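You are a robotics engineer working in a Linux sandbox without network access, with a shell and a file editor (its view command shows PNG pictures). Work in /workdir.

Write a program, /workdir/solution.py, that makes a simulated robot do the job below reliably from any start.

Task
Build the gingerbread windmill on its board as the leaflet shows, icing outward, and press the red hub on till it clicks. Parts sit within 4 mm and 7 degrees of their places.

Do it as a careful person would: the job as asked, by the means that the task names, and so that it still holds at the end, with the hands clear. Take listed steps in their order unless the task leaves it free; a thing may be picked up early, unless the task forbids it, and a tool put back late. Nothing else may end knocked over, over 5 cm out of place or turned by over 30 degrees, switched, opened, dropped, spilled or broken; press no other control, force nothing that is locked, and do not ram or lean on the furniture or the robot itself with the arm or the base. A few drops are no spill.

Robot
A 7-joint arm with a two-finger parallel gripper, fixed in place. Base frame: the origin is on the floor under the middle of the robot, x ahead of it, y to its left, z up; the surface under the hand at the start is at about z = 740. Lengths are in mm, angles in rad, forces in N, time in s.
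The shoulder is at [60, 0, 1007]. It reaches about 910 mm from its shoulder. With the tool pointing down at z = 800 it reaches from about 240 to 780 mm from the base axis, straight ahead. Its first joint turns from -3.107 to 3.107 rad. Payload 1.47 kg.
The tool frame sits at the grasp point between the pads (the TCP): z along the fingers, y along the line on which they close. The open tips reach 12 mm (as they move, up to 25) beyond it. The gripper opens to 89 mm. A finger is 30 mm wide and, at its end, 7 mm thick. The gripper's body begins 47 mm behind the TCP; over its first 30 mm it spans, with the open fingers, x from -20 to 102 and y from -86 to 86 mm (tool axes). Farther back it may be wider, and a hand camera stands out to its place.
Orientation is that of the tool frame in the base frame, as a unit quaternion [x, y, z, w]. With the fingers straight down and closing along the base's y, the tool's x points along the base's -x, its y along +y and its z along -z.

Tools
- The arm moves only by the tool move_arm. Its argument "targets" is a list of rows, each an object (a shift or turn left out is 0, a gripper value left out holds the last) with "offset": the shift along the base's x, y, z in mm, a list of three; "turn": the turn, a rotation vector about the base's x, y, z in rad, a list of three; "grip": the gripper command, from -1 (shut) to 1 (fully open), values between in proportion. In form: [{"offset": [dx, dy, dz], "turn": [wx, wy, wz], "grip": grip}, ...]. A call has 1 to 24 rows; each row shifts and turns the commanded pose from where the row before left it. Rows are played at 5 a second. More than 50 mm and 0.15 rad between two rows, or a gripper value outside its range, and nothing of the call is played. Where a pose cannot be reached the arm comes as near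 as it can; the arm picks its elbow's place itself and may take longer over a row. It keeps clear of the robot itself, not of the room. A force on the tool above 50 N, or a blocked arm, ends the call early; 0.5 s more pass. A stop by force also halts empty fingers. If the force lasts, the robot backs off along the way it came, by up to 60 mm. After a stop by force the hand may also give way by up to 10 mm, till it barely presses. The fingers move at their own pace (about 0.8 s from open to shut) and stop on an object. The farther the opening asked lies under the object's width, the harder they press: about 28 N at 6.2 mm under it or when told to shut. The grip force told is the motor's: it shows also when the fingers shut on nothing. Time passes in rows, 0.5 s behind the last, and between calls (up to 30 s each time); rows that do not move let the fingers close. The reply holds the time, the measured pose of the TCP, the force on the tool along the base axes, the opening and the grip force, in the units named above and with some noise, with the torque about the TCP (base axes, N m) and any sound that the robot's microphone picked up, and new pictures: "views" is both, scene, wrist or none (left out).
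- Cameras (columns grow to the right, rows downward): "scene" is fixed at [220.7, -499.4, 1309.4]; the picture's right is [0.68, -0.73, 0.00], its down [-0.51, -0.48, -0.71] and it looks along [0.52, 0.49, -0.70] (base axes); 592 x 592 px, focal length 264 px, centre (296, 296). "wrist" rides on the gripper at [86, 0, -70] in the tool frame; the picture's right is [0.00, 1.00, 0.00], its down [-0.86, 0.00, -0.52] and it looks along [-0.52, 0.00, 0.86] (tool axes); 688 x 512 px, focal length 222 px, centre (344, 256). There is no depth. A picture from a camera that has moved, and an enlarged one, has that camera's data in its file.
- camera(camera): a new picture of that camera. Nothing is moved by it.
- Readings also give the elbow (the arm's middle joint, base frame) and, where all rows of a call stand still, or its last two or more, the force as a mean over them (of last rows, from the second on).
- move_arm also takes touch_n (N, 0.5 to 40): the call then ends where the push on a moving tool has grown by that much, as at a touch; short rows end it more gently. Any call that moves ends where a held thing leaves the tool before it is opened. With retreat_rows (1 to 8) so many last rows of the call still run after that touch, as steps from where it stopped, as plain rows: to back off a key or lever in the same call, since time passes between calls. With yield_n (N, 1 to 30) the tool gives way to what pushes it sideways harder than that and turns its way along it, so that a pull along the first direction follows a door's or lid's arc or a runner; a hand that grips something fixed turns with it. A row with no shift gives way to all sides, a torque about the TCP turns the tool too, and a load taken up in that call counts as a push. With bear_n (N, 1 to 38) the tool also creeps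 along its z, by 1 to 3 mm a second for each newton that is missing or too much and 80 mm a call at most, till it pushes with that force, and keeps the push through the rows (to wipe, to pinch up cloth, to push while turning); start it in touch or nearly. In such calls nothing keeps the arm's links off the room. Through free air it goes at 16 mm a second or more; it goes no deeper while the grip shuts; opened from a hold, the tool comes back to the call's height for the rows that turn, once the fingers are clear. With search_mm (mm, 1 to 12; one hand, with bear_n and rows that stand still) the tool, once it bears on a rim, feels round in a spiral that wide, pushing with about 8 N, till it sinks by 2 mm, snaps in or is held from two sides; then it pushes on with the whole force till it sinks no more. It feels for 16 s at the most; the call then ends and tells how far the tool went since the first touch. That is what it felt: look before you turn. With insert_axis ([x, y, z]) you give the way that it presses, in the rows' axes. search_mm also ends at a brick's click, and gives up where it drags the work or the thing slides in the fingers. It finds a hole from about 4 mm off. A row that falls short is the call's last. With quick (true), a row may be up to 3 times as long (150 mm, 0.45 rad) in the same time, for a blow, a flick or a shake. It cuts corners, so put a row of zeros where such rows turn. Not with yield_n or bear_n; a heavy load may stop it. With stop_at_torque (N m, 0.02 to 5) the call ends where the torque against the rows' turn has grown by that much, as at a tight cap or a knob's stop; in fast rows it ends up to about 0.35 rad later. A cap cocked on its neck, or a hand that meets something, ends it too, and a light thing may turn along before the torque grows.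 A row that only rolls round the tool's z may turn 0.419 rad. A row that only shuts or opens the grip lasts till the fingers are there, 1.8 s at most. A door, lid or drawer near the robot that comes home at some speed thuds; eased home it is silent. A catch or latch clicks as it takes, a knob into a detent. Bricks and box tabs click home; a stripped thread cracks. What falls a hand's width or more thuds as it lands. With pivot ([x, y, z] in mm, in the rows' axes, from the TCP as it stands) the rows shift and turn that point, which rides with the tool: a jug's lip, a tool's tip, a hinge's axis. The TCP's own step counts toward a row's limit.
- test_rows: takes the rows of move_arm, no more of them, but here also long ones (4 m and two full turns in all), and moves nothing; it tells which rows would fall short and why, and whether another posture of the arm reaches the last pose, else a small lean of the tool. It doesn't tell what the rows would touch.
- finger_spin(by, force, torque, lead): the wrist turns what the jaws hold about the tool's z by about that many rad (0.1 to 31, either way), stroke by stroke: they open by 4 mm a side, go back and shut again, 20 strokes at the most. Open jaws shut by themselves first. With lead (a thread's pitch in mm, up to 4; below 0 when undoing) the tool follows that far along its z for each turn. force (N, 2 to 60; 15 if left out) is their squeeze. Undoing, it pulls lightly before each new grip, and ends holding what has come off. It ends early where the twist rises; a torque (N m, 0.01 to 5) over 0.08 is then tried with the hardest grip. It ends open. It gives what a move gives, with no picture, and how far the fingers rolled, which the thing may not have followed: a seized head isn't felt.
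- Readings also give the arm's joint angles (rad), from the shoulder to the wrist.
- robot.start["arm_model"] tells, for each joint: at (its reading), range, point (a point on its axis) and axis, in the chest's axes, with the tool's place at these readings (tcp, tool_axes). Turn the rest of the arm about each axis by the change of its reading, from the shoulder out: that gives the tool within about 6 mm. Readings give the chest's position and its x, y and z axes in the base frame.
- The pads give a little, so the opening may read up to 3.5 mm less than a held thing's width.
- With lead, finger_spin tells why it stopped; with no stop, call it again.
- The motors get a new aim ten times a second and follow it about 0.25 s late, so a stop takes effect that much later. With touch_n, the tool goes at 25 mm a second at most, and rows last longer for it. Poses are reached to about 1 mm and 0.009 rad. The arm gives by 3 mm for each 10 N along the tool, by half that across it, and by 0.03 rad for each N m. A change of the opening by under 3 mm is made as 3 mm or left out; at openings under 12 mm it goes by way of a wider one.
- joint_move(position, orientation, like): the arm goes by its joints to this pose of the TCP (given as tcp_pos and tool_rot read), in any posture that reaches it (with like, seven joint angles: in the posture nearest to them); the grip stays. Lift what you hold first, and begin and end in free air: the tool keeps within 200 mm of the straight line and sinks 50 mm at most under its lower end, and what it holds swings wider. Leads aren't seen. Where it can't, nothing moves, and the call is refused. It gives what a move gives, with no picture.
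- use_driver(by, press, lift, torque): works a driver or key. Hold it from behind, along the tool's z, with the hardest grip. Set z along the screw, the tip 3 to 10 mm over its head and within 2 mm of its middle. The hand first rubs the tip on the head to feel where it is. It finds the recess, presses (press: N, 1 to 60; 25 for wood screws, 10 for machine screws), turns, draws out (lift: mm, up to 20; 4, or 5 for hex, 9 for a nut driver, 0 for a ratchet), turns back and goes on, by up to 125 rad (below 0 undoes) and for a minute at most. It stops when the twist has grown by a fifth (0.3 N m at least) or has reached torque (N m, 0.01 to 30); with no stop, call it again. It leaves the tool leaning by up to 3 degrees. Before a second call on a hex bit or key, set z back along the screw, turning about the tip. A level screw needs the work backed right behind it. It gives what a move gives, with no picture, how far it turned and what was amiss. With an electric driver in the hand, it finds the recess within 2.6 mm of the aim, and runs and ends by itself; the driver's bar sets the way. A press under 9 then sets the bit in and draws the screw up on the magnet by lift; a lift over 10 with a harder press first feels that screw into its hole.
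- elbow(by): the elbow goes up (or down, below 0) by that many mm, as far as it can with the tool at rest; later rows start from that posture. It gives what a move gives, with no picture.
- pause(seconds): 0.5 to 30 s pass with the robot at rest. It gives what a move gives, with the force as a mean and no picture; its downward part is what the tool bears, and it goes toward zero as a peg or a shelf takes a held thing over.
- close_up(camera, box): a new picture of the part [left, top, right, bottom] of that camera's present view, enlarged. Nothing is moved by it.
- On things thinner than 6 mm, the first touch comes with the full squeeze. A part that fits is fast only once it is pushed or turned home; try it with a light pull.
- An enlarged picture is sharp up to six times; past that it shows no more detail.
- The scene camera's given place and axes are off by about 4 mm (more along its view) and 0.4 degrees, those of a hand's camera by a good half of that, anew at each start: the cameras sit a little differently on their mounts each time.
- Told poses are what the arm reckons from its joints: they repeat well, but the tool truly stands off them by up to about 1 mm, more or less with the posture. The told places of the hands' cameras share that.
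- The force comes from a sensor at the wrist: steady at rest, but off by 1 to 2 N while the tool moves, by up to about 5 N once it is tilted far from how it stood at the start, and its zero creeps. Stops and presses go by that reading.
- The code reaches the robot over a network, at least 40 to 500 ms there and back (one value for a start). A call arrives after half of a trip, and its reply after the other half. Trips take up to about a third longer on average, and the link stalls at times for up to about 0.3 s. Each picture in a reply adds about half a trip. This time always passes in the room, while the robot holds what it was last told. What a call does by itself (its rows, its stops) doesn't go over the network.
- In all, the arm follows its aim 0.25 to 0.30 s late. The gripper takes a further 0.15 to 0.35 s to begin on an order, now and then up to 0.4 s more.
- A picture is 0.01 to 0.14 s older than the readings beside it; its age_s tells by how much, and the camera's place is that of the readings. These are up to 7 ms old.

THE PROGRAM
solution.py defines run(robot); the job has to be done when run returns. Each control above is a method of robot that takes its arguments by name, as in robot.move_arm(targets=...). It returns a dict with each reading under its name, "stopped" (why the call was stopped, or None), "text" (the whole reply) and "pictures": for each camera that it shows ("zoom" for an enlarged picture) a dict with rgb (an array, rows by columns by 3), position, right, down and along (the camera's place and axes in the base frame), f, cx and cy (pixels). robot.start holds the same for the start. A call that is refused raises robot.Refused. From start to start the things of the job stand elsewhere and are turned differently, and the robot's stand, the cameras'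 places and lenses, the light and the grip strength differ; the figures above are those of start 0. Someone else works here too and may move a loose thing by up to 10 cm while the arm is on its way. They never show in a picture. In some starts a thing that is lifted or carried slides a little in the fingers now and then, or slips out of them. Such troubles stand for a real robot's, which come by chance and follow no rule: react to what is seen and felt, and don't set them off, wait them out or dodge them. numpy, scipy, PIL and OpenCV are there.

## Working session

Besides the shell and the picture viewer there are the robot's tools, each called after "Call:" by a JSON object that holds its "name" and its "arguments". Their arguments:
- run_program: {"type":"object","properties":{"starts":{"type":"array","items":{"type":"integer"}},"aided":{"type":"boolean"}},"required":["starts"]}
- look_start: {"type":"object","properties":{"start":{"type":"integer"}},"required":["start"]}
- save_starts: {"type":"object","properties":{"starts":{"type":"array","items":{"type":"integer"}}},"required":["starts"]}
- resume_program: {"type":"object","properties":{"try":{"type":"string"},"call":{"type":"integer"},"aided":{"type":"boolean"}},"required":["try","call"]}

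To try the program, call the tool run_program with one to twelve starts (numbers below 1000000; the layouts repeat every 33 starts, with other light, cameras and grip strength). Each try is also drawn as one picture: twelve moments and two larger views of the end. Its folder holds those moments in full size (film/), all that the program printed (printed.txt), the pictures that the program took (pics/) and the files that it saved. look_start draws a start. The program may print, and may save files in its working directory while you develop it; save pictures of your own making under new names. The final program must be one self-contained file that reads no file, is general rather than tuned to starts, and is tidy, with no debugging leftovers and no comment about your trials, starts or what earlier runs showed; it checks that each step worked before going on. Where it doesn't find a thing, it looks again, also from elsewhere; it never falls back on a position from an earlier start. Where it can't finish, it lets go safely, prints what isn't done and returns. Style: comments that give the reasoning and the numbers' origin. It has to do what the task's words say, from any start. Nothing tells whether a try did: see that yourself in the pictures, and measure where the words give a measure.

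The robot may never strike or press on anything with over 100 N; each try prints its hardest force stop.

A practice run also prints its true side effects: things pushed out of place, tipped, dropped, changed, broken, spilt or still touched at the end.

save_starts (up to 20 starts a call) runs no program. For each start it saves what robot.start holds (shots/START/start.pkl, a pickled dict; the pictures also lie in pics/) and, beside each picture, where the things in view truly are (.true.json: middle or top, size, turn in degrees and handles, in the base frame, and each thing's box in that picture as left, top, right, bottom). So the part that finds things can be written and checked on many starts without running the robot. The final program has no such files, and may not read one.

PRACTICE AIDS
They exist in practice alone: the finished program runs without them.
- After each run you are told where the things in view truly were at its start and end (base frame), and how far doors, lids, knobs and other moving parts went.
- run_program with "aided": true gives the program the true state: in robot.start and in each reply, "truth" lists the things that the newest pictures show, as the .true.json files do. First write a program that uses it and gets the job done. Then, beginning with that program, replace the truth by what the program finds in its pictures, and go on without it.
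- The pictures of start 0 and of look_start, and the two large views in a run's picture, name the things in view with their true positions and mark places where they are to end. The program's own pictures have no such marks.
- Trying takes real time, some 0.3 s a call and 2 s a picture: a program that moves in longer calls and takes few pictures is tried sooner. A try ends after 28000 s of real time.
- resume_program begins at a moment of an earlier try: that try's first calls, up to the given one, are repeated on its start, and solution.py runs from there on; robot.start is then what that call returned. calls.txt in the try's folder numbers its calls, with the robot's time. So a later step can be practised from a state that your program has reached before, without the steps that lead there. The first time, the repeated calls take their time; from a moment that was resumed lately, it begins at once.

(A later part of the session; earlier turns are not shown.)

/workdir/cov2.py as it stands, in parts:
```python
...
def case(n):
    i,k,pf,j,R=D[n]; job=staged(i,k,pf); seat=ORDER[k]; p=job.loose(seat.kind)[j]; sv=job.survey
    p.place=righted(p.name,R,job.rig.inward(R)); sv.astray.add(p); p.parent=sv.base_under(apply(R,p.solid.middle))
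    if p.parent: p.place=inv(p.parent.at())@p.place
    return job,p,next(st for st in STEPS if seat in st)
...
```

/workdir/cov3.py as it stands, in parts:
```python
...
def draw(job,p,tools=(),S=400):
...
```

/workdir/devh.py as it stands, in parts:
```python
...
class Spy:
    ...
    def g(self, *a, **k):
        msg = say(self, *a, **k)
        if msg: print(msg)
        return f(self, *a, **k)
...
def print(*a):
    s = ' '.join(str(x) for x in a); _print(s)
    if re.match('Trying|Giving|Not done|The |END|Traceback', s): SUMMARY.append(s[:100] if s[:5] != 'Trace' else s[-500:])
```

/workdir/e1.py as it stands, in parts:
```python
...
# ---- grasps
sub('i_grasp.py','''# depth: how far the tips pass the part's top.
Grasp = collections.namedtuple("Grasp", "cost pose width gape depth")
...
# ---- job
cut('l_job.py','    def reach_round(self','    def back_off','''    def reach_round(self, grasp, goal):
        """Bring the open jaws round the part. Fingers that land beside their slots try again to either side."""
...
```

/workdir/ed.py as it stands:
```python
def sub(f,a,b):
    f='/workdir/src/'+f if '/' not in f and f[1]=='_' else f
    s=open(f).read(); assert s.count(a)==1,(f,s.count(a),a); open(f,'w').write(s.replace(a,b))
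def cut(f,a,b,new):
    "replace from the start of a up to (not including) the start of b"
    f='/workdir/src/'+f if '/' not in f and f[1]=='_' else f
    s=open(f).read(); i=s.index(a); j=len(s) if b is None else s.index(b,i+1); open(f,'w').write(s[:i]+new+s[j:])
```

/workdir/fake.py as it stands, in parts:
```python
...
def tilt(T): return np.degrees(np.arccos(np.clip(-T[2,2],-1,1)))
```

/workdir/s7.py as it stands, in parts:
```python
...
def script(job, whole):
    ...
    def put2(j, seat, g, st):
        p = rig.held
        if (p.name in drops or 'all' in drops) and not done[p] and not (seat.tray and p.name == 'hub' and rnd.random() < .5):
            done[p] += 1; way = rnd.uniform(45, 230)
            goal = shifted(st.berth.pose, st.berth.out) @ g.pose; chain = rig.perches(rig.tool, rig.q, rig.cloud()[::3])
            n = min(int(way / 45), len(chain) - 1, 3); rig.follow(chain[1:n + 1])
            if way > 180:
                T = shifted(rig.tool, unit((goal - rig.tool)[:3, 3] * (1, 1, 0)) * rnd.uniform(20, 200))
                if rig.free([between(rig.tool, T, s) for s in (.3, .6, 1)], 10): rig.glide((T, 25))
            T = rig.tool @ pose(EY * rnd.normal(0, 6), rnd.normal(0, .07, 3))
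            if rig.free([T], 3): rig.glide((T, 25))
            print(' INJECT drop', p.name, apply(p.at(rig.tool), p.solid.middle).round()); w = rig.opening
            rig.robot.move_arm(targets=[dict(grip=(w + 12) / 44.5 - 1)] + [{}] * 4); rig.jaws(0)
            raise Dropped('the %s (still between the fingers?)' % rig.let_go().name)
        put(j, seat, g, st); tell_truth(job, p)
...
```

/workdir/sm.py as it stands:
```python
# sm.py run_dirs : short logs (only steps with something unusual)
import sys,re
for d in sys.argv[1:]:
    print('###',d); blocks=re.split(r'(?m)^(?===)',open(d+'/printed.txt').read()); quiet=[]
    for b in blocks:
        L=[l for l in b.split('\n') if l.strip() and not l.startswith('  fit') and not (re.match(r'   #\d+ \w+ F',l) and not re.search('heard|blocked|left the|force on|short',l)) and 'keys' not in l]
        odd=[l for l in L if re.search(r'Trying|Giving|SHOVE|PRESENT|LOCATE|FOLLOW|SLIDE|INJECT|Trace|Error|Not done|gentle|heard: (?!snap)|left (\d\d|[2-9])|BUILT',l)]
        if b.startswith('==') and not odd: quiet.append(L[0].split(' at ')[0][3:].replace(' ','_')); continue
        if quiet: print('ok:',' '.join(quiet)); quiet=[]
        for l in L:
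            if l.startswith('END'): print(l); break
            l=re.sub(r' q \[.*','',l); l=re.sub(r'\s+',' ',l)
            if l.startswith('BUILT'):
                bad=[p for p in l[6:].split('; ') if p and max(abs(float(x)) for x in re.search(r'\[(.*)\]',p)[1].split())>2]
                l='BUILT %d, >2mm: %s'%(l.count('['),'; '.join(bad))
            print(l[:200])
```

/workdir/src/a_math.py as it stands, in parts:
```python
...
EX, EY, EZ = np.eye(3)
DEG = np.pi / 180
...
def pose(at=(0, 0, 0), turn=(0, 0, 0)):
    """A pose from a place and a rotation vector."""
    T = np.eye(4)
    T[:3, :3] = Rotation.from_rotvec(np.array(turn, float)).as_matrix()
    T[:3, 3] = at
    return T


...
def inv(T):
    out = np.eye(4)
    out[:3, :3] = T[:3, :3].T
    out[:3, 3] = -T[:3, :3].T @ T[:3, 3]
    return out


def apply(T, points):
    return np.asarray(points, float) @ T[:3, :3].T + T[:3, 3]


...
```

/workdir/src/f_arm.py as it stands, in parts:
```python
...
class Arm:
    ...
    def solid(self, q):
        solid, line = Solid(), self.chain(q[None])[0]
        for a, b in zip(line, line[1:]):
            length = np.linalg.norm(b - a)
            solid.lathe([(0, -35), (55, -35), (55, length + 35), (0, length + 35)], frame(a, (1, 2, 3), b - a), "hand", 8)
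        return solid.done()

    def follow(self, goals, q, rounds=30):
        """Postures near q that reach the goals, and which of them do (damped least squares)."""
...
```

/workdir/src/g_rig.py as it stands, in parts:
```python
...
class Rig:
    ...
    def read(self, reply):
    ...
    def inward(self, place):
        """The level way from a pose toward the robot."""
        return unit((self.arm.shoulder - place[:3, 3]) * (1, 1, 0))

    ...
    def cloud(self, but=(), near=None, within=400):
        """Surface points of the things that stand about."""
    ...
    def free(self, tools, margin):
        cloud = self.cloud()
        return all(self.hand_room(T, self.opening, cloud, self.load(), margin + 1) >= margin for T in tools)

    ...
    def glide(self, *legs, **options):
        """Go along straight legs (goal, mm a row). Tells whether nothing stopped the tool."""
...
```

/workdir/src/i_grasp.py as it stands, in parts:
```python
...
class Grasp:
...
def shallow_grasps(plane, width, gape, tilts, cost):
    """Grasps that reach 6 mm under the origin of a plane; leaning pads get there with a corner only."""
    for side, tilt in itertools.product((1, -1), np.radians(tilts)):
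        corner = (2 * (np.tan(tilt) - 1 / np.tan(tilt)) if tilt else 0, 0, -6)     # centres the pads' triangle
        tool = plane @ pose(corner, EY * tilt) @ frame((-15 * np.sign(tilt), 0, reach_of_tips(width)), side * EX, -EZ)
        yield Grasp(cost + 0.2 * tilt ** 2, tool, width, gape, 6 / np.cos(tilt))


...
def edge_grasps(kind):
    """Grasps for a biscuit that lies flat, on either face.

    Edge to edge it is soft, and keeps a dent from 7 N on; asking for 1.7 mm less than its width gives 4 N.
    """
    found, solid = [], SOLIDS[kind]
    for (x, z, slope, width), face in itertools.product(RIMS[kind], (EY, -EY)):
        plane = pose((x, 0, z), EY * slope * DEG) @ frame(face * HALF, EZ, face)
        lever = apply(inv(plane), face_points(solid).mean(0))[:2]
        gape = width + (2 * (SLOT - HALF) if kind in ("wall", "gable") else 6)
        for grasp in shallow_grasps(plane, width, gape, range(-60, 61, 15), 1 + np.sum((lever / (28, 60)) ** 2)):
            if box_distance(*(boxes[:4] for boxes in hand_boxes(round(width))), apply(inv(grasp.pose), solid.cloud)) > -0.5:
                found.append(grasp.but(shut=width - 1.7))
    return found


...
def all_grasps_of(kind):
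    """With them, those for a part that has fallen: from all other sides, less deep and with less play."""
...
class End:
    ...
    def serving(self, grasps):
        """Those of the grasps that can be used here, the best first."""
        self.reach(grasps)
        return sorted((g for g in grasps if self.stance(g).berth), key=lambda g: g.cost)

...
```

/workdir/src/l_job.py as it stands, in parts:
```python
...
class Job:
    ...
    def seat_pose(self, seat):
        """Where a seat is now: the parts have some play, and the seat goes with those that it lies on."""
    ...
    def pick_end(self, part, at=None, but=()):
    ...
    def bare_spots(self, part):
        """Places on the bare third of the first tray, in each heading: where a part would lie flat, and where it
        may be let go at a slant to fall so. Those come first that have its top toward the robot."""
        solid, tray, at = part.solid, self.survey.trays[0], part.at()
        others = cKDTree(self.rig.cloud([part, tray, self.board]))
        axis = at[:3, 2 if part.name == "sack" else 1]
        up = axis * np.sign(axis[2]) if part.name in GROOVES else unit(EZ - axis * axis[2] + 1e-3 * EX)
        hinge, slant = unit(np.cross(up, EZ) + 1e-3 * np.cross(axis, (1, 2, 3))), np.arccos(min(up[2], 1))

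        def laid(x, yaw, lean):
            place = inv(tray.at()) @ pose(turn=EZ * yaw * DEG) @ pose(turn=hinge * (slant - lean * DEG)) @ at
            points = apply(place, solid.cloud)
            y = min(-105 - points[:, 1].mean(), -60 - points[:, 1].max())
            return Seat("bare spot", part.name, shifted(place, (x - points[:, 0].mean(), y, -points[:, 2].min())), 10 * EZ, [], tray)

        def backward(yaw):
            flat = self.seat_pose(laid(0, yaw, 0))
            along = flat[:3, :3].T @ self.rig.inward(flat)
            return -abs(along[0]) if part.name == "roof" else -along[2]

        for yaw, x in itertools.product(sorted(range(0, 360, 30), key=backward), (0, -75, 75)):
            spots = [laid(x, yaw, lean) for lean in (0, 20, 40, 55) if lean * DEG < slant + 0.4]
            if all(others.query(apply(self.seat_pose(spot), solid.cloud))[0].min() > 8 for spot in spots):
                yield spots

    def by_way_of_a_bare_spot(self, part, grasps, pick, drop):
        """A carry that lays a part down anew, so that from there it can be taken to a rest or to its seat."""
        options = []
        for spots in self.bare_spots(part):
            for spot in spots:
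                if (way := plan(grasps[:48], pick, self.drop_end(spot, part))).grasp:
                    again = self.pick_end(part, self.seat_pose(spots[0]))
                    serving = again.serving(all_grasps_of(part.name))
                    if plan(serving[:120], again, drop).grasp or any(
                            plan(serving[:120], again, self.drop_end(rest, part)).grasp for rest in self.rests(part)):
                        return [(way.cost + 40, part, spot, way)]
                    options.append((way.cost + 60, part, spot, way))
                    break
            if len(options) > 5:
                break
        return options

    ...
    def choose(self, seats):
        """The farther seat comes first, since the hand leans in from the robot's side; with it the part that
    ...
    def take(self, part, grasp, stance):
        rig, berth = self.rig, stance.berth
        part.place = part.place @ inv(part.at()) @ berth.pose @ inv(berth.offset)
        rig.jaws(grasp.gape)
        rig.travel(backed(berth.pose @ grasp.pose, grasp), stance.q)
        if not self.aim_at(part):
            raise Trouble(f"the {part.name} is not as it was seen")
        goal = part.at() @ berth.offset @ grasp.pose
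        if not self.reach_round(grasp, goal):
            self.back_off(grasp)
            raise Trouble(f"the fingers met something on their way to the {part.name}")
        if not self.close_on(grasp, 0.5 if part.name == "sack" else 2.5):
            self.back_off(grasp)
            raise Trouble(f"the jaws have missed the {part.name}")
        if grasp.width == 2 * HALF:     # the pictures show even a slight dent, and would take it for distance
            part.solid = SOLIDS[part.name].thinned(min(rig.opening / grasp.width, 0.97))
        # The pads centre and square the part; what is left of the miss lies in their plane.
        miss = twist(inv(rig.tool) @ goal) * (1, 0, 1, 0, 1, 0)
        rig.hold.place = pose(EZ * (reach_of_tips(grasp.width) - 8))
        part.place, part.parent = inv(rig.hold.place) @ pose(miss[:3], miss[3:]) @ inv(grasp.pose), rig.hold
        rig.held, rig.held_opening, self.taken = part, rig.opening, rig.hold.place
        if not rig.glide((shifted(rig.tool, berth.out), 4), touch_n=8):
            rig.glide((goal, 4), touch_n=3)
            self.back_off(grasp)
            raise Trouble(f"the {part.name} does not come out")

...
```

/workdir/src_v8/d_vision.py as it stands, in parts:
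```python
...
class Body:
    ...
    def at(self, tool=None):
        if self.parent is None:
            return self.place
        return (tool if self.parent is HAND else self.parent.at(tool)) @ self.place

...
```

Call:
{"name": "run_program", "arguments": {"starts": [0,3], "aided": true}}

```text
start 0: the program ran to its end; ended at 409 s after 215 calls; force stops 0; side effects: gm gable0 on the floor; picture: runs/045_start0/film.png
truly, at the start (base frame, mm): iced windmill board middle [455.0, 43.0, 750.0], turned 91.0 degrees; gingerbread wall middle [473.0, 494.0, 798.0], turned -90.0 degrees; gingerbread gable middle [557.0, 508.0, 823.0], turned -90.0 degrees; gingerbread roof middle [473.0, 344.0, 785.0], turned -90.0 degrees; forked gingerbread tree middle [387.0, 519.0, 784.0], turned -90.0 degrees; pointed gingerbread tree middle [388.0, 419.0, 794.0], turned -90.0 degrees; gingerbread fence middle [388.0, 319.0, 769.0], turned -90.0 degrees; marzipan sack middle [680.0, 412.0, 759.0], turned -41.0 degrees; gingerbread wall middle [610.0, -320.0, 798.0], turned -114.0 degrees; gingerbread gable middle [546.0, -461.0, 823.0], turned -114.0 degrees; gingerbread roof middle [469.0, -426.0, 785.0], turned -114.0 degrees; forked gingerbread tree middle [530.0, -290.0, 784.0], turned -114.0 degrees; pointed gingerbread tree middle [383.0, -410.0, 794.0], turned -114.0 degrees; gingerbread fence middle [314.0, -367.0, 769.0], turned -114.0 degrees; marzipan sack middle [255.0, 220.0, 759.0], turned -117.0 degrees; gingerbread sail cross middle [558.0, 342.0, 822.0], turned -90.0 degrees
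truly, at the end (base frame, mm): iced windmill board middle [455.0, 43.0, 750.0], turned 91.0 degrees; gingerbread wall middle [426.0, 9.0, 804.0], turned 1.0 degrees; gingerbread gable middle [-612.0, 1037.0, 3.0], turned 115.0 degrees; gingerbread roof middle [473.0, 344.0, 785.0], turned -90.0 degrees; forked gingerbread tree middle [387.0, 519.0, 784.0], turned -90.0 degrees; pointed gingerbread tree middle [387.0, 419.0, 794.0], turned -90.0 degrees; gingerbread fence middle [388.0, 319.0, 769.0], turned -90.0 degrees; marzipan sack middle [680.0, 412.0, 759.0], turned -41.0 degrees; gingerbread wall middle [425.0, 77.0, 804.0], turned -179.0 degrees; gingerbread gable middle [546.0, -461.0, 823.0], turned -114.0 degrees; gingerbread roof middle [468.0, -426.0, 785.0], turned -114.0 degrees; forked gingerbread tree middle [530.0, -290.0, 784.0], turned -114.0 degrees; pointed gingerbread tree middle [383.0, -410.0, 794.0], turned -114.0 degrees; gingerbread fence middle [314.0, -367.0, 769.0], turned -114.0 degrees; marzipan sack middle [255.0, 220.0, 759.0], turned -117.0 degrees; gingerbread sail cross middle [558.0, 342.0, 822.0], turned -90.0 degrees
 again: the gable slipped out of the fingers
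Giving up: a gable was not found
END call 215 t 408.4

start 3: the program ran to its end; ended at 714 s after 433 calls; force stops 0; side effects: none; picture: runs/045_start3/film.png
truly, at the start (base frame, mm): iced windmill board middle [356.0, 452.0, 750.0], turned -143.0 degrees; gingerbread wall middle [88.0, 718.0, 798.0], turned -45.0 degrees; gingerbread gable middle [139.0, 787.0, 823.0], turned -45.0 degrees; gingerbread roof middle [194.0, 612.0, 785.0], turned -45.0 degrees; forked gingerbread tree middle [11.0, 675.0, 784.0], turned -45.0 degrees; pointed gingerbread tree middle [81.0, 605.0, 794.0], turned -45.0 degrees; gingerbread fence middle [152.0, 534.0, 769.0], turned -45.0 degrees; marzipan sack middle [-77.0, 703.0, 759.0], turned 7.0 degrees; gingerbread wall middle [648.0, 296.0, 798.0], turned -53.0 degrees; gingerbread gable middle [742.0, 173.0, 823.0], turned -53.0 degrees; gingerbread roof middle [674.0, 122.0, 785.0], turned -53.0 degrees; forked gingerbread tree middle [584.0, 241.0, 784.0], turned -53.0 degrees; pointed gingerbread tree middle [619.0, 54.0, 794.0], turned -53.0 degrees; gingerbread fence middle [549.0, 14.0, 769.0], turned -53.0 degrees; marzipan sack middle [72.0, 803.0, 767.0], turned 37.0 degrees; gingerbread sail cross middle [257.0, 670.0, 822.0], turned -45.0 degrees
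truly, at the end (base frame, mm): iced windmill board middle [356.0, 452.0, 750.0], turned -143.0 degrees; gingerbread wall middle [89.0, 718.0, 798.0], turned -45.0 degrees; gingerbread gable middle [139.0, 787.0, 823.0], turned -45.0 degrees; gingerbread roof middle [195.0, 612.0, 785.0], turned -45.0 degrees; forked gingerbread tree middle [297.0, 351.0, 790.0], turned -143.0 degrees; pointed gingerbread tree middle [81.0, 605.0, 794.0], turned -45.0 degrees; gingerbread fence middle [229.0, 451.0, 775.0], turned 37.0 degrees; marzipan sack middle [-77.0, 703.0, 759.0], turned 7.0 degrees; gingerbread wall middle [648.0, 296.0, 798.0], turned -53.0 degrees; gingerbread gable middle [742.0, 173.0, 823.0], turned -53.0 degrees; gingerbread roof middle [674.0, 121.0, 785.0], turned -53.0 degrees; forked gingerbread tree middle [470.0, 480.0, 790.0], turned -143.0 degrees; pointed gingerbread tree middle [619.0, 54.0, 794.0], turned -53.0 degrees; gingerbread fence middle [394.0, 573.0, 775.0], turned 37.0 degrees; marzipan sack middle [72.0, 803.0, 767.0], turned 37.0 degrees; gingerbread sail cross middle [257.0, 670.0, 822.0], turned -45.0 degrees
 key=lambda seat: -gap(self.seat_pose(seat), pose(self.rig.arm.shoulder))[0])
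  File "solution.py", line 2121, in <lambda>
    seats = sorted(seats, key=lambda seat: -gap(self.seat_pose(seat), pose(self.rig.arm.shoulder))[0])
  File "solution.py", line 1964, in seat_pose
    real = np.vstack([apply(self.built[a].at(), contacts(seat.name, a)) for a in seat.anchors])
KeyError: 'front gable'

Trying again: the fork slipped out of the fingers
Trying again: the fork slipped out of the fingers
Trying again: the fork slipped out of the fingers
Trying again: the fence slipped out of the fingers
Trying again: the fence slipped out of the fingers
END call 392 t 713.7
```

```bash
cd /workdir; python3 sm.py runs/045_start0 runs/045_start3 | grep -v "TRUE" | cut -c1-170
```

```text
### runs/045_start0
== wall at call 37 t 75
 take wall w7 g 0.00 at [ 0. 0. 93.] depth 32 cost 0.00 tilt 0
 INJECT drop wall [472. 492. 920.]
Trying again: the wall slipped out of the fingers
 LOCATE wall near [472. 491. 919.] #53
 found at [472. 481. 799.] y [ 1. -0. -0.] z [0. 0. 1.] tray
== wall at call 66 t 137
 take wall w7 g 0.00 at [ 0. 0. 93.] depth 32 cost 0.00 tilt 0
 INJECT drop wall [ 624. -288. 952.]
 #79 move_arm F [-0.1 0.5 0. ] open 18.9 heard: thud
Trying again: the wall slipped out of the fingers
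 LOCATE wall near [ 624. -289. 951.] #82
 found at [ 625. -286. 798.] y [ 0.91 -0.41 0.01] z [-0.01 0.01 1. ] tray
ok: wall left_wall
== gable at call 154 t 296
 take gable w7 g 0.11 at [ 7.13 0. 142.53] depth 32 cost 0.01 tilt 15
 INJECT drop gable [539. 524. 977.]
 #167 move_arm F [-0.3 0.3 -0.2] open 18.1 heard: thud, thud
 #168 move_arm F [-0.3 0.4 -0.2] open 0.0 heard: thud, thud
Trying again: the gable slipped out of the fingers
 LOCATE gable near [539. 524. 977.] #170
Giving up: a gable was not found
BUILT 2, >2mm: 
END call 215 t 408.4
### runs/045_start3
== roof at call 38 t 73
Traceback (most recent call last):
 File "solution.py", line 2789, in script
 try: job.build()
 File "solution.py", line 2519, in build
 self.carry(seats)
 File "solution.py", line 2474, in carry
 part, seat, way = self.choose(seats)
 File "solution.py", line 2664, in g
 return f(self, *a, **k)
 File "solution.py", line 2121, in choose
 seats = sorted(seats, key=lambda seat: -gap(self.seat_pose(seat), pose(self.rig.arm.shoulder))[0])
 File "solution.py", line 2121, in <lambda>
 seats = sorted(seats, key=lambda seat: -gap(self.seat_pose(seat), pose(self.rig.arm.shoulder))[0])
 File "solution.py", line 1964, in seat_pose
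 real = np.vstack([apply(self.built[a].at(), contacts(seat.name, a)) for a in seat.anchors])
KeyError: 'front gable'
== fork at call 40 t 76
 take fork w7 g 0.20 at [ 0. 0. 65.] depth 32 cost 0.00 tilt 0
 INJECT drop fork [ 5. 668. 904.]
 #52 move_arm F [ 0. -0.2 -0.1] open 18.4 heard: thud
Trying again: the fork slipped out of the fingers
 LOCATE fork near [ 6. 668. 905.] #55
 found at [-11. 620. 751.] y [-0. 0.01 -1. ] z [-0.63 -0.77 -0. ] tray
== fork at call 82 t 173
 take fork w7 g 0.20 at [ 0. 0. 65.] depth 32 cost 0.00 tilt 0
 INJECT drop fork [575. 232. 905.]
 #94 move_arm F [ 0.2 -0.1 -0.1] open 18.4 heard: thud
Trying again: the fork slipped out of the fingers
 LOCATE fork near [574. 232. 905.] #97
 found at [568. 185. 765.] y [0.19 0.34 0.92] z [-0.46 -0.8 0.39] tray
== fork at call 120 t 274
 take fork w54 g 1.13 at [ 0. 23.32 34.61] depth 8 cost 0.05 tilt 22
 gentle 52.3 open 53.6 grip 4.0 True
 put left fork cost 0.08 tilt 45
 left -0.1 open 53.6
== right fork at call 152 t 322
 take fork w54 g 1.22 at [ 0. -21.25 43.45] depth 12 cost 0.58 tilt 60
 gentle 52.3 open 53.6 grip 3.0 True
 put rest cost 0.06 tilt 30
 #172 joint_move F [ 0.7 -0.1 0.4] open 52.1 stopped: the held thing left the tool; the commanded pose is now the measured one
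Trying again: the fork slipped out of the fingers
 LOCATE fork near [ 8. 629. 830.] #174
 found at [ 6. 615. 751.] y [ 0. -0. 1.] z [-0.28 -0.96 -0. ] tray
== right fork at call 205 t 423
 take fork w54 g 1.13 at [ 0. 23.32 34.61] depth 8 cost 1.00 tilt 45
 gentle 52.3 open 53.6 grip 3.2 True
 put rest cost 0.22 tilt 45
 left -0.2 open 53.6
ok: right_fork
== fence at call 276 t 532
 take fence w7 g 0.10 at [ 0. 0. 41.95] depth 26 cost 0.02 tilt 0
 INJECT drop fence [187. 538. 935.]
 #290 move_arm F [0.4 0.4 0. ] open 18.8 heard: thud
Trying again: the fence slipped out of the fingers
 LOCATE fence near [187. 538. 935.] #293
 found at [184. 539. 768.] y [-0.68 -0.74 0.03] z [0.02 0.02 1. ] tray
== fence at call 306 t 585
 take fence w7 g 0.10 at [ 0. 0. 41.95] depth 26 cost 0.02 tilt 0
 INJECT drop fence [551. 13. 846.]
Trying again: the fence slipped out of the fingers
 LOCATE fence near [551. 13. 846.] #321
 found at [542. 24. 769.] y [-0.8 -0.6 0.01] z [ 0.01 -0. 1. ] tray
ok: fence
== right fence at call 363 t 676
 take fence w7 g 0.30 at [-21.96 0. 43.34] depth 26 cost 0.02 tilt 15
 put right fence cost 0.00 tilt 15
 left -0.3 open 6.5
BUILT 4, >2mm: 
END call 392 t 713.7
```

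View /workdir/runs/045_start0/film.png

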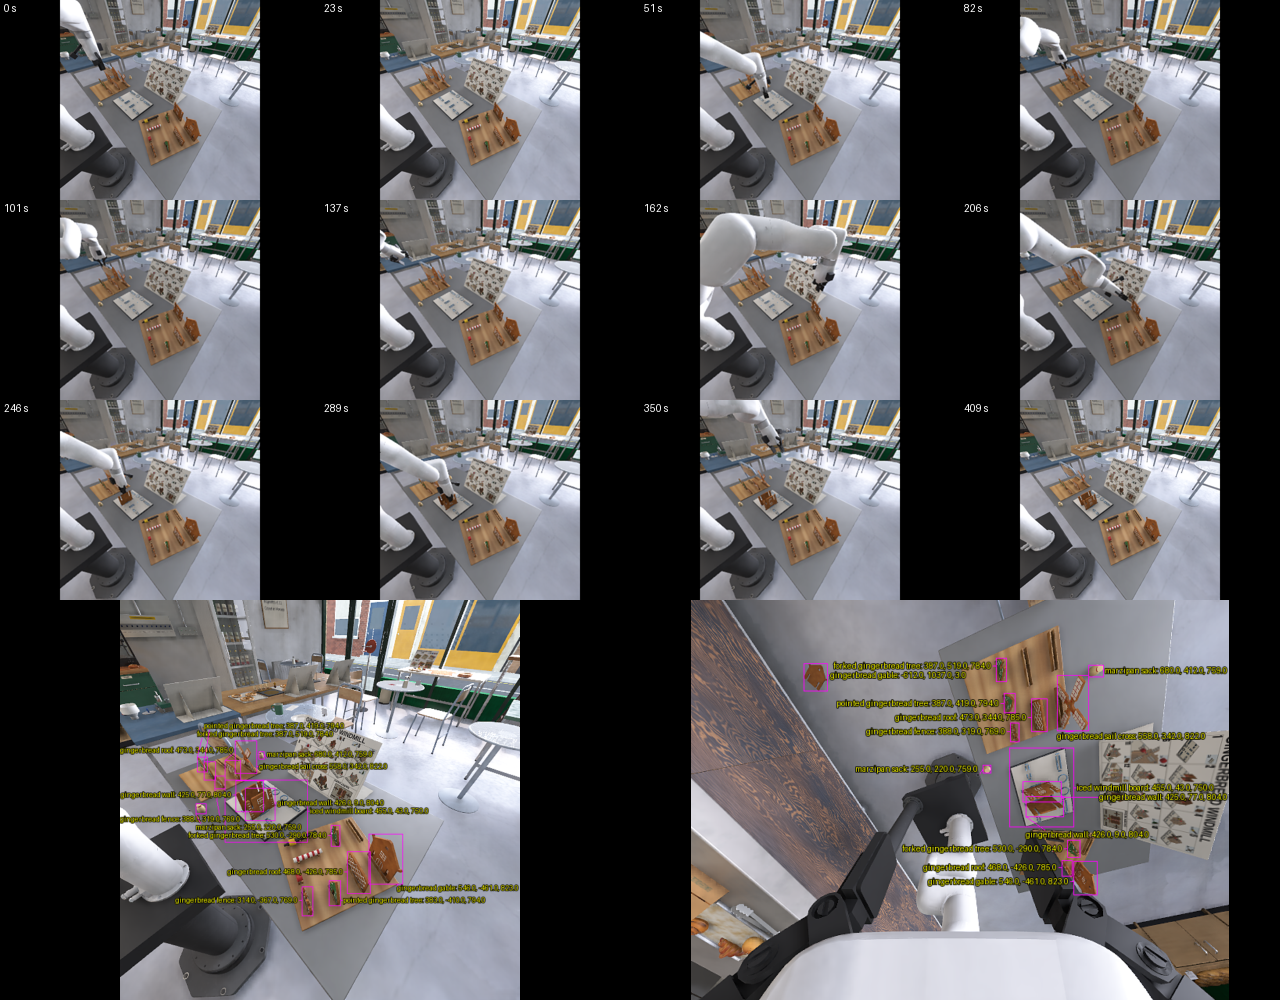

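```bash
cd /workdir && export OMP_NUM_THREADS=1; cat > t34.py <<'E'
from cov3 import *
job,p,step=case(191)
for k in range(3):
    part,seat,way=job.choose([s for s in step if s.name not in job.built]); base=seat.tray or job.board; part.place,part.parent=inv(base.at())@job.seat_pose(seat),base
    if not seat.tray: job.built[seat.name]=part
    T=part.at(); print(seat.name,way.cost,T[:3,3],T[:3,2],T[:3,2]@job.rig.inward(T))
pick=job.pick_end(p); G=pick.serving(all_grasps_of('gable')); print([(round(tilt(p.at()@g.pose)),g.width) for g in G],[s.name for s in step if s.name not in job.built])
print([(spots[0].pose[:2,3].round(),round(job.seat_pose(spots[0])[:3,2]@job.rig.inward(T),1)) for spots in job.bare_spots(p)])
Image.fromarray(draw(job,p,S=600)).save('m2.png')
E
python3 t34.py
```

```text
back gable 0.6890702535553543 [537.85 302.48 754.  ] [-0. -0.  1.] 3.868761553575509e-16
bare spot 3.209206496887885 [192.14 420.68 751.53] [-0.78  0.63  0.  ] -0.36720807838655256
bare spot 3.0526850776141727 [192.14 420.68 751.5 ] [-0.78  0.63  0.  ] -0.36720667970325
[(15, 59.5), (15, 59.5), (0, 59.5), (0, 59.5), (15, 59.5), (15, 59.5), (30, 59.5), (30, 59.5), (30, 59.5), (30, 59.5), (15, 16.75), (15, 16.75), (15, 16.75), (15, 16.75), (60, 16.75), (0, 16.75), (0, 16.75), (15, 16.75), (15, 16.75), (15, 16.75), (15, 16.75), (30, 16.75), (30, 16.75), (45, 16.75), (60, 16.75)] ['front gable']
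[(array([ -12., -125.]), np.float64(-0.4))]
```

View /workdir/m2.png

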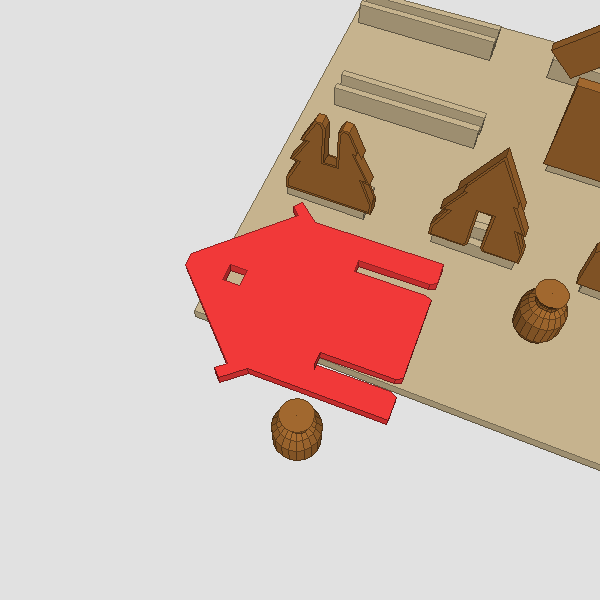

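```bash
cd /workdir && export OMP_NUM_THREADS=1; python3 - <<'E'
from ed import *
cut('l_job.py','        for yaw, x in itertools.product(sorted(range(0, 360, 30)','    def by_way_of_a_bare_spot','''        for yaw in sorted(range(0, 360, 30), key=backward):
            row = ([laid(x, yaw, lean) for lean in (0, 20, 40, 55) if lean * DEG < slant + 0.4] for x in range(-100, 101, 20))
            room, spots = max(((min(others.query(apply(self.seat_pose(spot), solid.cloud[::4]))[0].min() for spot in spots), spots)
                               for spots in row), key=lambda option: option[0])
            if room > 6:
                yield spots

''')
sub('l_job.py','0.5 if part.name == "sack" else 2.5','0.5 if part.name == "sack" else 3.5')
sub('i_grasp.py','asking for 1.7 mm less than its width gives 4 N','asking for 2 mm less than its width gives 4 to 5 N')
sub('i_grasp.py','shut=width - 1.7','shut=width - 2')
sub('i_grasp.py','Grasp(cost + 0.2 * tilt ** 2','Grasp(cost + 0.5 * tilt ** 4')
s=open('s7.py').read()
s=s.replace("            T = rig.tool @ pose(EY * rnd.normal(0, 6), rnd.normal(0, .07, 3))\n            if rig.free([T], 3): rig.glide((T, 25))\n","""            c = apply(p.at(rig.tool), p.solid.middle); ax = p.at(rig.tool)[:3, 0]
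            for _ in range(9):
                T = pose(c + rnd.normal(0, 8, 3), ax * rnd.choice([-1, 1]) * rnd.uniform(.3, .6) + rnd.normal(0, .1, 3)) @ pose(-c) @ rig.tool
                if rig.free([T], 3) and rig.arm.follow(T[None], rig.q[None].copy())[1][0]: rig.glide((T, 25)); break
""").replace("rnd.uniform(45, 230)","rnd.uniform(45, 130)")
open('s7.py','w').write(s)
E
python3 cov2.py 191,104,152,3,7; SEED=2 python3 mk2.py "0:wall,gable" "9:wall,gable,roof:roof" "12:wall,gable,axle,sail,hub:axle,sail,hub" "17:fork,point,fence,sack"
```

```text
191 OK   gable - r 778 z 757 ny 0.99 gable:F>seat E>bare E>rest F>seat 3s
104 OK   gable - r 767 z 755 ny 0.98 E>bare E>rest F>seat 4s
152 OK   gable - r 793 z 756 ny 0.98 E>bare E>rest F>seat 5s
3 OK   wall - r 743 z 756 ny 0.97 wall:F>seat E>bare E>rest F>seat 7s
7 OK   gable tray r 597 z 768 ny 1.00 E>bare E>rest F>seat 5s
```

Call:
{"name": "run_program", "arguments": {"starts": [0,9,12,17]}}

```text
start 0: the program ran to its end; ended at 1026 s after 591 calls; force stops 0; side effects: none; picture: runs/046_start0/film.png
truly, at the start (base frame, mm): iced windmill board middle [455.0, 43.0, 750.0], turned 91.0 degrees; gingerbread wall middle [473.0, 494.0, 798.0], turned -90.0 degrees; gingerbread gable middle [557.0, 508.0, 823.0], turned -90.0 degrees; gingerbread roof middle [473.0, 344.0, 785.0], turned -90.0 degrees; forked gingerbread tree middle [387.0, 519.0, 784.0], turned -90.0 degrees; pointed gingerbread tree middle [388.0, 419.0, 794.0], turned -90.0 degrees; gingerbread fence middle [388.0, 319.0, 769.0], turned -90.0 degrees; marzipan sack middle [680.0, 412.0, 759.0], turned -41.0 degrees; gingerbread wall middle [610.0, -320.0, 798.0], turned -114.0 degrees; gingerbread gable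 middle [546.0, -461.0, 823.0], turned -114.0 degrees; gingerbread roof middle [469.0, -426.0, 785.0], turned -114.0 degrees; forked gingerbread tree middle [530.0, -290.0, 784.0], turned -114.0 degrees; pointed gingerbread tree middle [383.0, -410.0, 794.0], turned -114.0 degrees; gingerbread fence middle [314.0, -367.0, 769.0], turned -114.0 degrees; marzipan sack middle [255.0, 220.0, 759.0], turned -117.0 degrees; gingerbread sail cross middle [558.0, 342.0, 822.0], turned -90.0 degrees
truly, at the end (base frame, mm): iced windmill board middle [455.0, 43.0, 750.0], turned 91.0 degrees; gingerbread wall middle [425.0, 77.0, 804.0], turned -179.0 degrees; gingerbread gable middle [557.0, 507.0, 823.0], turned -90.0 degrees; gingerbread roof middle [473.0, 344.0, 785.0], turned -90.0 degrees; forked gingerbread tree middle [387.0, 519.0, 784.0], turned -90.0 degrees; pointed gingerbread tree middle [388.0, 419.0, 794.0], turned -90.0 degrees; gingerbread fence middle [388.0, 319.0, 769.0], turned -90.0 degrees; marzipan sack middle [680.0, 412.0, 759.0], turned -41.0 degrees; gingerbread wall middle [473.0, 494.0, 803.0], turned -179.0 degrees; gingerbread gable middle [526.0, -463.0, 823.0], turned -117.0 degrees; gingerbread roof middle [450.0, -425.0, 785.0], turned -117.0 degrees; forked gingerbread tree middle [518.0, -291.0, 784.0], turned -117.0 degrees; pointed gingerbread tree middle [365.0, -404.0, 794.0], turned -117.0 degrees; gingerbread fence middle [299.0, -359.0, 769.0], turned -117.0 degrees; marzipan sack middle [255.0, 220.0, 759.0], turned -117.0 degrees; gingerbread sail cross middle [558.0, 341.0, 822.0], turned -90.0 degrees
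 is no free way for the arm
Trying again: there is no free way for the arm
Trying again: there is no free way for the arm
Trying again: there is no free way for the arm
Trying again: there is no free way for the arm
Trying again: there is no free way for the arm
Trying again: there is no free way for the arm
Giving up: the left wall does not stay in its place
ne 2666, in g
    return f(self, *a, **k)
  File "solution.py", line 2123, in choose
    seats = sorted(seats, key=lambda seat: -gap(self.seat_pose(seat), pose(self.rig.arm.shoulder))[0])
  File "solution.py", line 2123, in <lambda>
    seats = sorted(seats, key=lambda seat: -gap(self.seat_pose(seat), pose(self.rig.arm.shoulder))[0])
  File "solution.py", line 1964, in seat_pose
    real = np.vstack([apply(self.built[a].at(), contacts(seat.name, a)) for a in seat.anchors])
KeyError: 'left wall'

END call 588 t 1025.5

start 9: the program ran to its end; ended at 702 s after 396 calls; force stops 0; side effects: none; picture: runs/046_start9/film.png
truly, at the start (base frame, mm): iced windmill board middle [364.0, 426.0, 750.0], turned 58.0 degrees; gingerbread wall middle [88.0, 718.0, 798.0], turned -45.0 degrees; gingerbread gable middle [139.0, 787.0, 823.0], turned -45.0 degrees; gingerbread roof middle [194.0, 612.0, 785.0], turned -45.0 degrees; forked gingerbread tree middle [11.0, 675.0, 784.0], turned -45.0 degrees; pointed gingerbread tree middle [81.0, 605.0, 794.0], turned -45.0 degrees; gingerbread fence middle [152.0, 534.0, 769.0], turned -45.0 degrees; marzipan sack middle [-80.0, 713.0, 759.0], turned 140.0 degrees; gingerbread wall middle [688.0, 353.0, 798.0], turned -44.0 degrees; gingerbread gable middle [800.0, 246.0, 823.0], turned -44.0 degrees; gingerbread roof middle [741.0, 185.0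, 785.0], turned -44.0 degrees; forked gingerbread tree middle [633.0, 289.0, 784.0], turned -44.0 degrees; pointed gingerbread tree middle [697.0, 110.0, 794.0], turned -44.0 degrees; gingerbread fence middle [634.0, 59.0, 769.0], turned -44.0 degrees; marzipan sack middle [14.0, 461.0, 754.0], turned -45.0 degrees; gingerbread sail cross middle [257.0, 670.0, 822.0], turned -45.0 degrees
truly, at the end (base frame, mm): iced windmill board middle [364.0, 426.0, 750.0], turned 58.0 degrees; gingerbread wall middle [321.0, 414.0, 804.0], turned -33.0 degrees; gingerbread gable middle [309.0, 461.0, 829.0], turned -123.0 degrees; gingerbread roof middle [357.0, 469.0, 881.0], turned 148.0 degrees; forked gingerbread tree middle [11.0, 675.0, 784.0], turned -45.0 degrees; pointed gingerbread tree middle [81.0, 605.0, 794.0], turned -45.0 degrees; gingerbread fence middle [152.0, 534.0, 769.0], turned -45.0 degrees; marzipan sack middle [-80.0, 713.0, 759.0], turned 140.0 degrees; gingerbread wall middle [357.0, 471.0, 804.0], turned 147.0 degrees; gingerbread gable middle [369.0, 423.0, 829.0], turned 57.0 degrees; gingerbread roof middle [322.0, 414.0, 882.0], turned 148.0 degrees; forked gingerbread tree middle [633.0, 289.0, 784.0], turned -44.0 degrees; pointed gingerbread tree middle [697.0, 110.0, 794.0], turned -44.0 degrees; marzipan sack middle [14.0, 461.0, 754.0], turned -45.0 degrees; gingerbread sail cross middle [257.0, 670.0, 822.0], turned -45.0 degrees; liquorice axle middle [523.0, 232.0, 766.0], turned -44.0 degrees
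g again: the roof may have slid in the fingers
END call 395 t 702.3

start 12: the program ran to its end; ended at 496 s after 287 calls; force stops 0; side effects: none; picture: runs/046_start12/film.png
truly, at the start (base frame, mm): iced windmill board middle [444.0, -101.0, 750.0], turned -20.0 degrees; gingerbread wall middle [477.0, 293.0, 798.0], turned -89.0 degrees; gingerbread gable middle [562.0, 308.0, 823.0], turned -89.0 degrees; gingerbread roof middle [479.0, 143.0, 785.0], turned -89.0 degrees; forked gingerbread tree middle [391.0, 317.0, 784.0], turned -89.0 degrees; pointed gingerbread tree middle [393.0, 217.0, 794.0], turned -89.0 degrees; gingerbread fence middle [395.0, 117.0, 769.0], turned -89.0 degrees; marzipan sack middle [335.0, 275.0, 767.0], turned 78.0 degrees; gingerbread wall middle [540.0, -401.0, 798.0], turned -89.0 degrees; gingerbread gable middle [542.0, -556.0, 823.0], turned -89.0 degrees; gingerbread roof middle [457.0, -556.0, 785.0], turned -89.0 degrees; forked gingerbread tree middle [456.0, -407.0, 784.0], turned -89.0 degrees; pointed gingerbread tree middle [372.0, -577.0, 794.0], turned -89.0 degrees; gingerbread fence middle [292.0, -568.0, 769.0], turned -89.0 degrees; marzipan sack middle [478.0, 394.0, 759.0], turned -119.0 degrees; gingerbread sail cross middle [564.0, 142.0, 822.0], turned -89.0 degrees
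truly, at the end (base frame, mm): iced windmill board middle [444.0, -101.0, 750.0], turned -20.0 degrees; gingerbread wall middle [486.0, -85.0, 804.0], turned 70.0 degrees; gingerbread gable middle [442.0, -107.0, 829.0], turned -19.0 degrees; gingerbread roof middle [479.0, 143.0, 785.0], turned -89.0 degrees; forked gingerbread tree middle [391.0, 317.0, 784.0], turned -89.0 degrees; pointed gingerbread tree middle [393.0, 217.0, 794.0], turned -89.0 degrees; gingerbread fence middle [394.0, 117.0, 769.0], turned -89.0 degrees; marzipan sack middle [335.0, 275.0, 767.0], turned 78.0 degrees; gingerbread wall middle [422.0, -62.0, 804.0], turned -110.0 degrees; gingerbread gable middle [467.0, -40.0, 829.0], turned 161.0 degrees; forked gingerbread tree middle [456.0, -407.0, 784.0], turned -89.0 degrees; pointed gingerbread tree middle [372.0, -577.0, 794.0], turned -89.0 degrees; gingerbread fence middle [292.0, -568.0, 769.0], turned -89.0 degrees; marzipan sack middle [478.0, 394.0, 759.0], turned -119.0 degrees; gingerbread sail cross middle [584.0, 99.0, 765.0], turned -99.0 degrees; liquorice axle middle [448.0, -92.0, 872.0], turned 71.0 degrees
 is no free way for the arm
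Trying again: there is no free way for the arm
Trying again: there is no free way for the arm
Trying again: there is no free way for the arm
Trying again: there is no free way for the arm
Trying again: there is no free way for the arm
Trying again: there is no free way for the arm
Trying again: there is no free way for the arm
Giving up: the hub does not stay in its place
END call 287 t 495.8

start 17: the program ran to its end; ended at 57 s after 33 calls; force stops 1, the hardest at 69 N; side effects: gm rack left is still touched; picture: runs/046_start17/film.png
truly, at the start (base frame, mm): iced windmill board middle [382.0, -63.0, 750.0], turned -87.0 degrees; gingerbread wall middle [536.0, 356.0, 798.0], turned -108.0 degrees; gingerbread gable middle [621.0, 342.0, 823.0], turned -108.0 degrees; gingerbread roof middle [489.0, 214.0, 785.0], turned -108.0 degrees; forked gingerbread tree middle [464.0, 406.0, 784.0], turned -108.0 degrees; pointed gingerbread tree middle [432.0, 312.0, 794.0], turned -108.0 degrees; gingerbread fence middle [401.0, 217.0, 769.0], turned -108.0 degrees; marzipan sack middle [499.0, 354.0, 767.0], turned 97.0 degrees; gingerbread wall middle [564.0, -313.0, 798.0], turned -88.0 degrees; gingerbread gable middle [570.0, -468.0, 823.0], turned -88.0 degrees; gingerbread roof middle [485.0, -471.0, 785.0], turned -88.0 degrees; forked gingerbread tree middle [480.0, -321.0, 784.0], turned -88.0 degrees; pointed gingerbread tree middle [401.0, -494.0, 794.0], turned -88.0 degrees; gingerbread fence middle [321.0, -487.0, 769.0], turned -88.0 degrees; marzipan sack middle [569.0, -50.0, 759.0], turned -106.0 degrees; gingerbread sail cross middle [569.0, 184.0, 822.0], turned -108.0 degrees
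truly, at the end (base frame, mm): iced windmill board middle [382.0, -63.0, 750.0], turned -87.0 degrees; gingerbread wall middle [553.0, 377.0, 798.0], turned -103.0 degrees; gingerbread roof middle [521.0, 243.0, 785.0], turned -103.0 degrees; forked gingerbread tree middle [476.0, 423.0, 784.0], turned -103.0 degrees; pointed gingerbread tree middle [453.0, 327.0, 794.0], turned -103.0 degrees; gingerbread fence middle [430.0, 230.0, 769.0], turned -103.0 degrees; marzipan sack middle [515.0, 373.0, 767.0], turned 101.0 degrees; gingerbread wall middle [564.0, -313.0, 798.0], turned -88.0 degrees; gingerbread gable middle [570.0, -468.0, 823.0], turned -88.0 degrees; gingerbread roof middle [485.0, -471.0, 785.0], turned -88.0 degrees; forked gingerbread tree middle [480.0, -321.0, 784.0], turned -88.0 degrees; pointed gingerbread tree middle [401.0, -494.0, 794.0], turned -88.0 degrees; gingerbread fence middle [321.0, -487.0, 769.0], turned -88.0 degrees; marzipan sack middle [569.0, -50.0, 759.0], turned -106.0 degrees; gingerbread sail cross middle [600.0, 209.0, 821.0], turned -103.0 degrees; liquorice axle middle [361.0, -286.0, 766.0], turned -88.0 degrees
```

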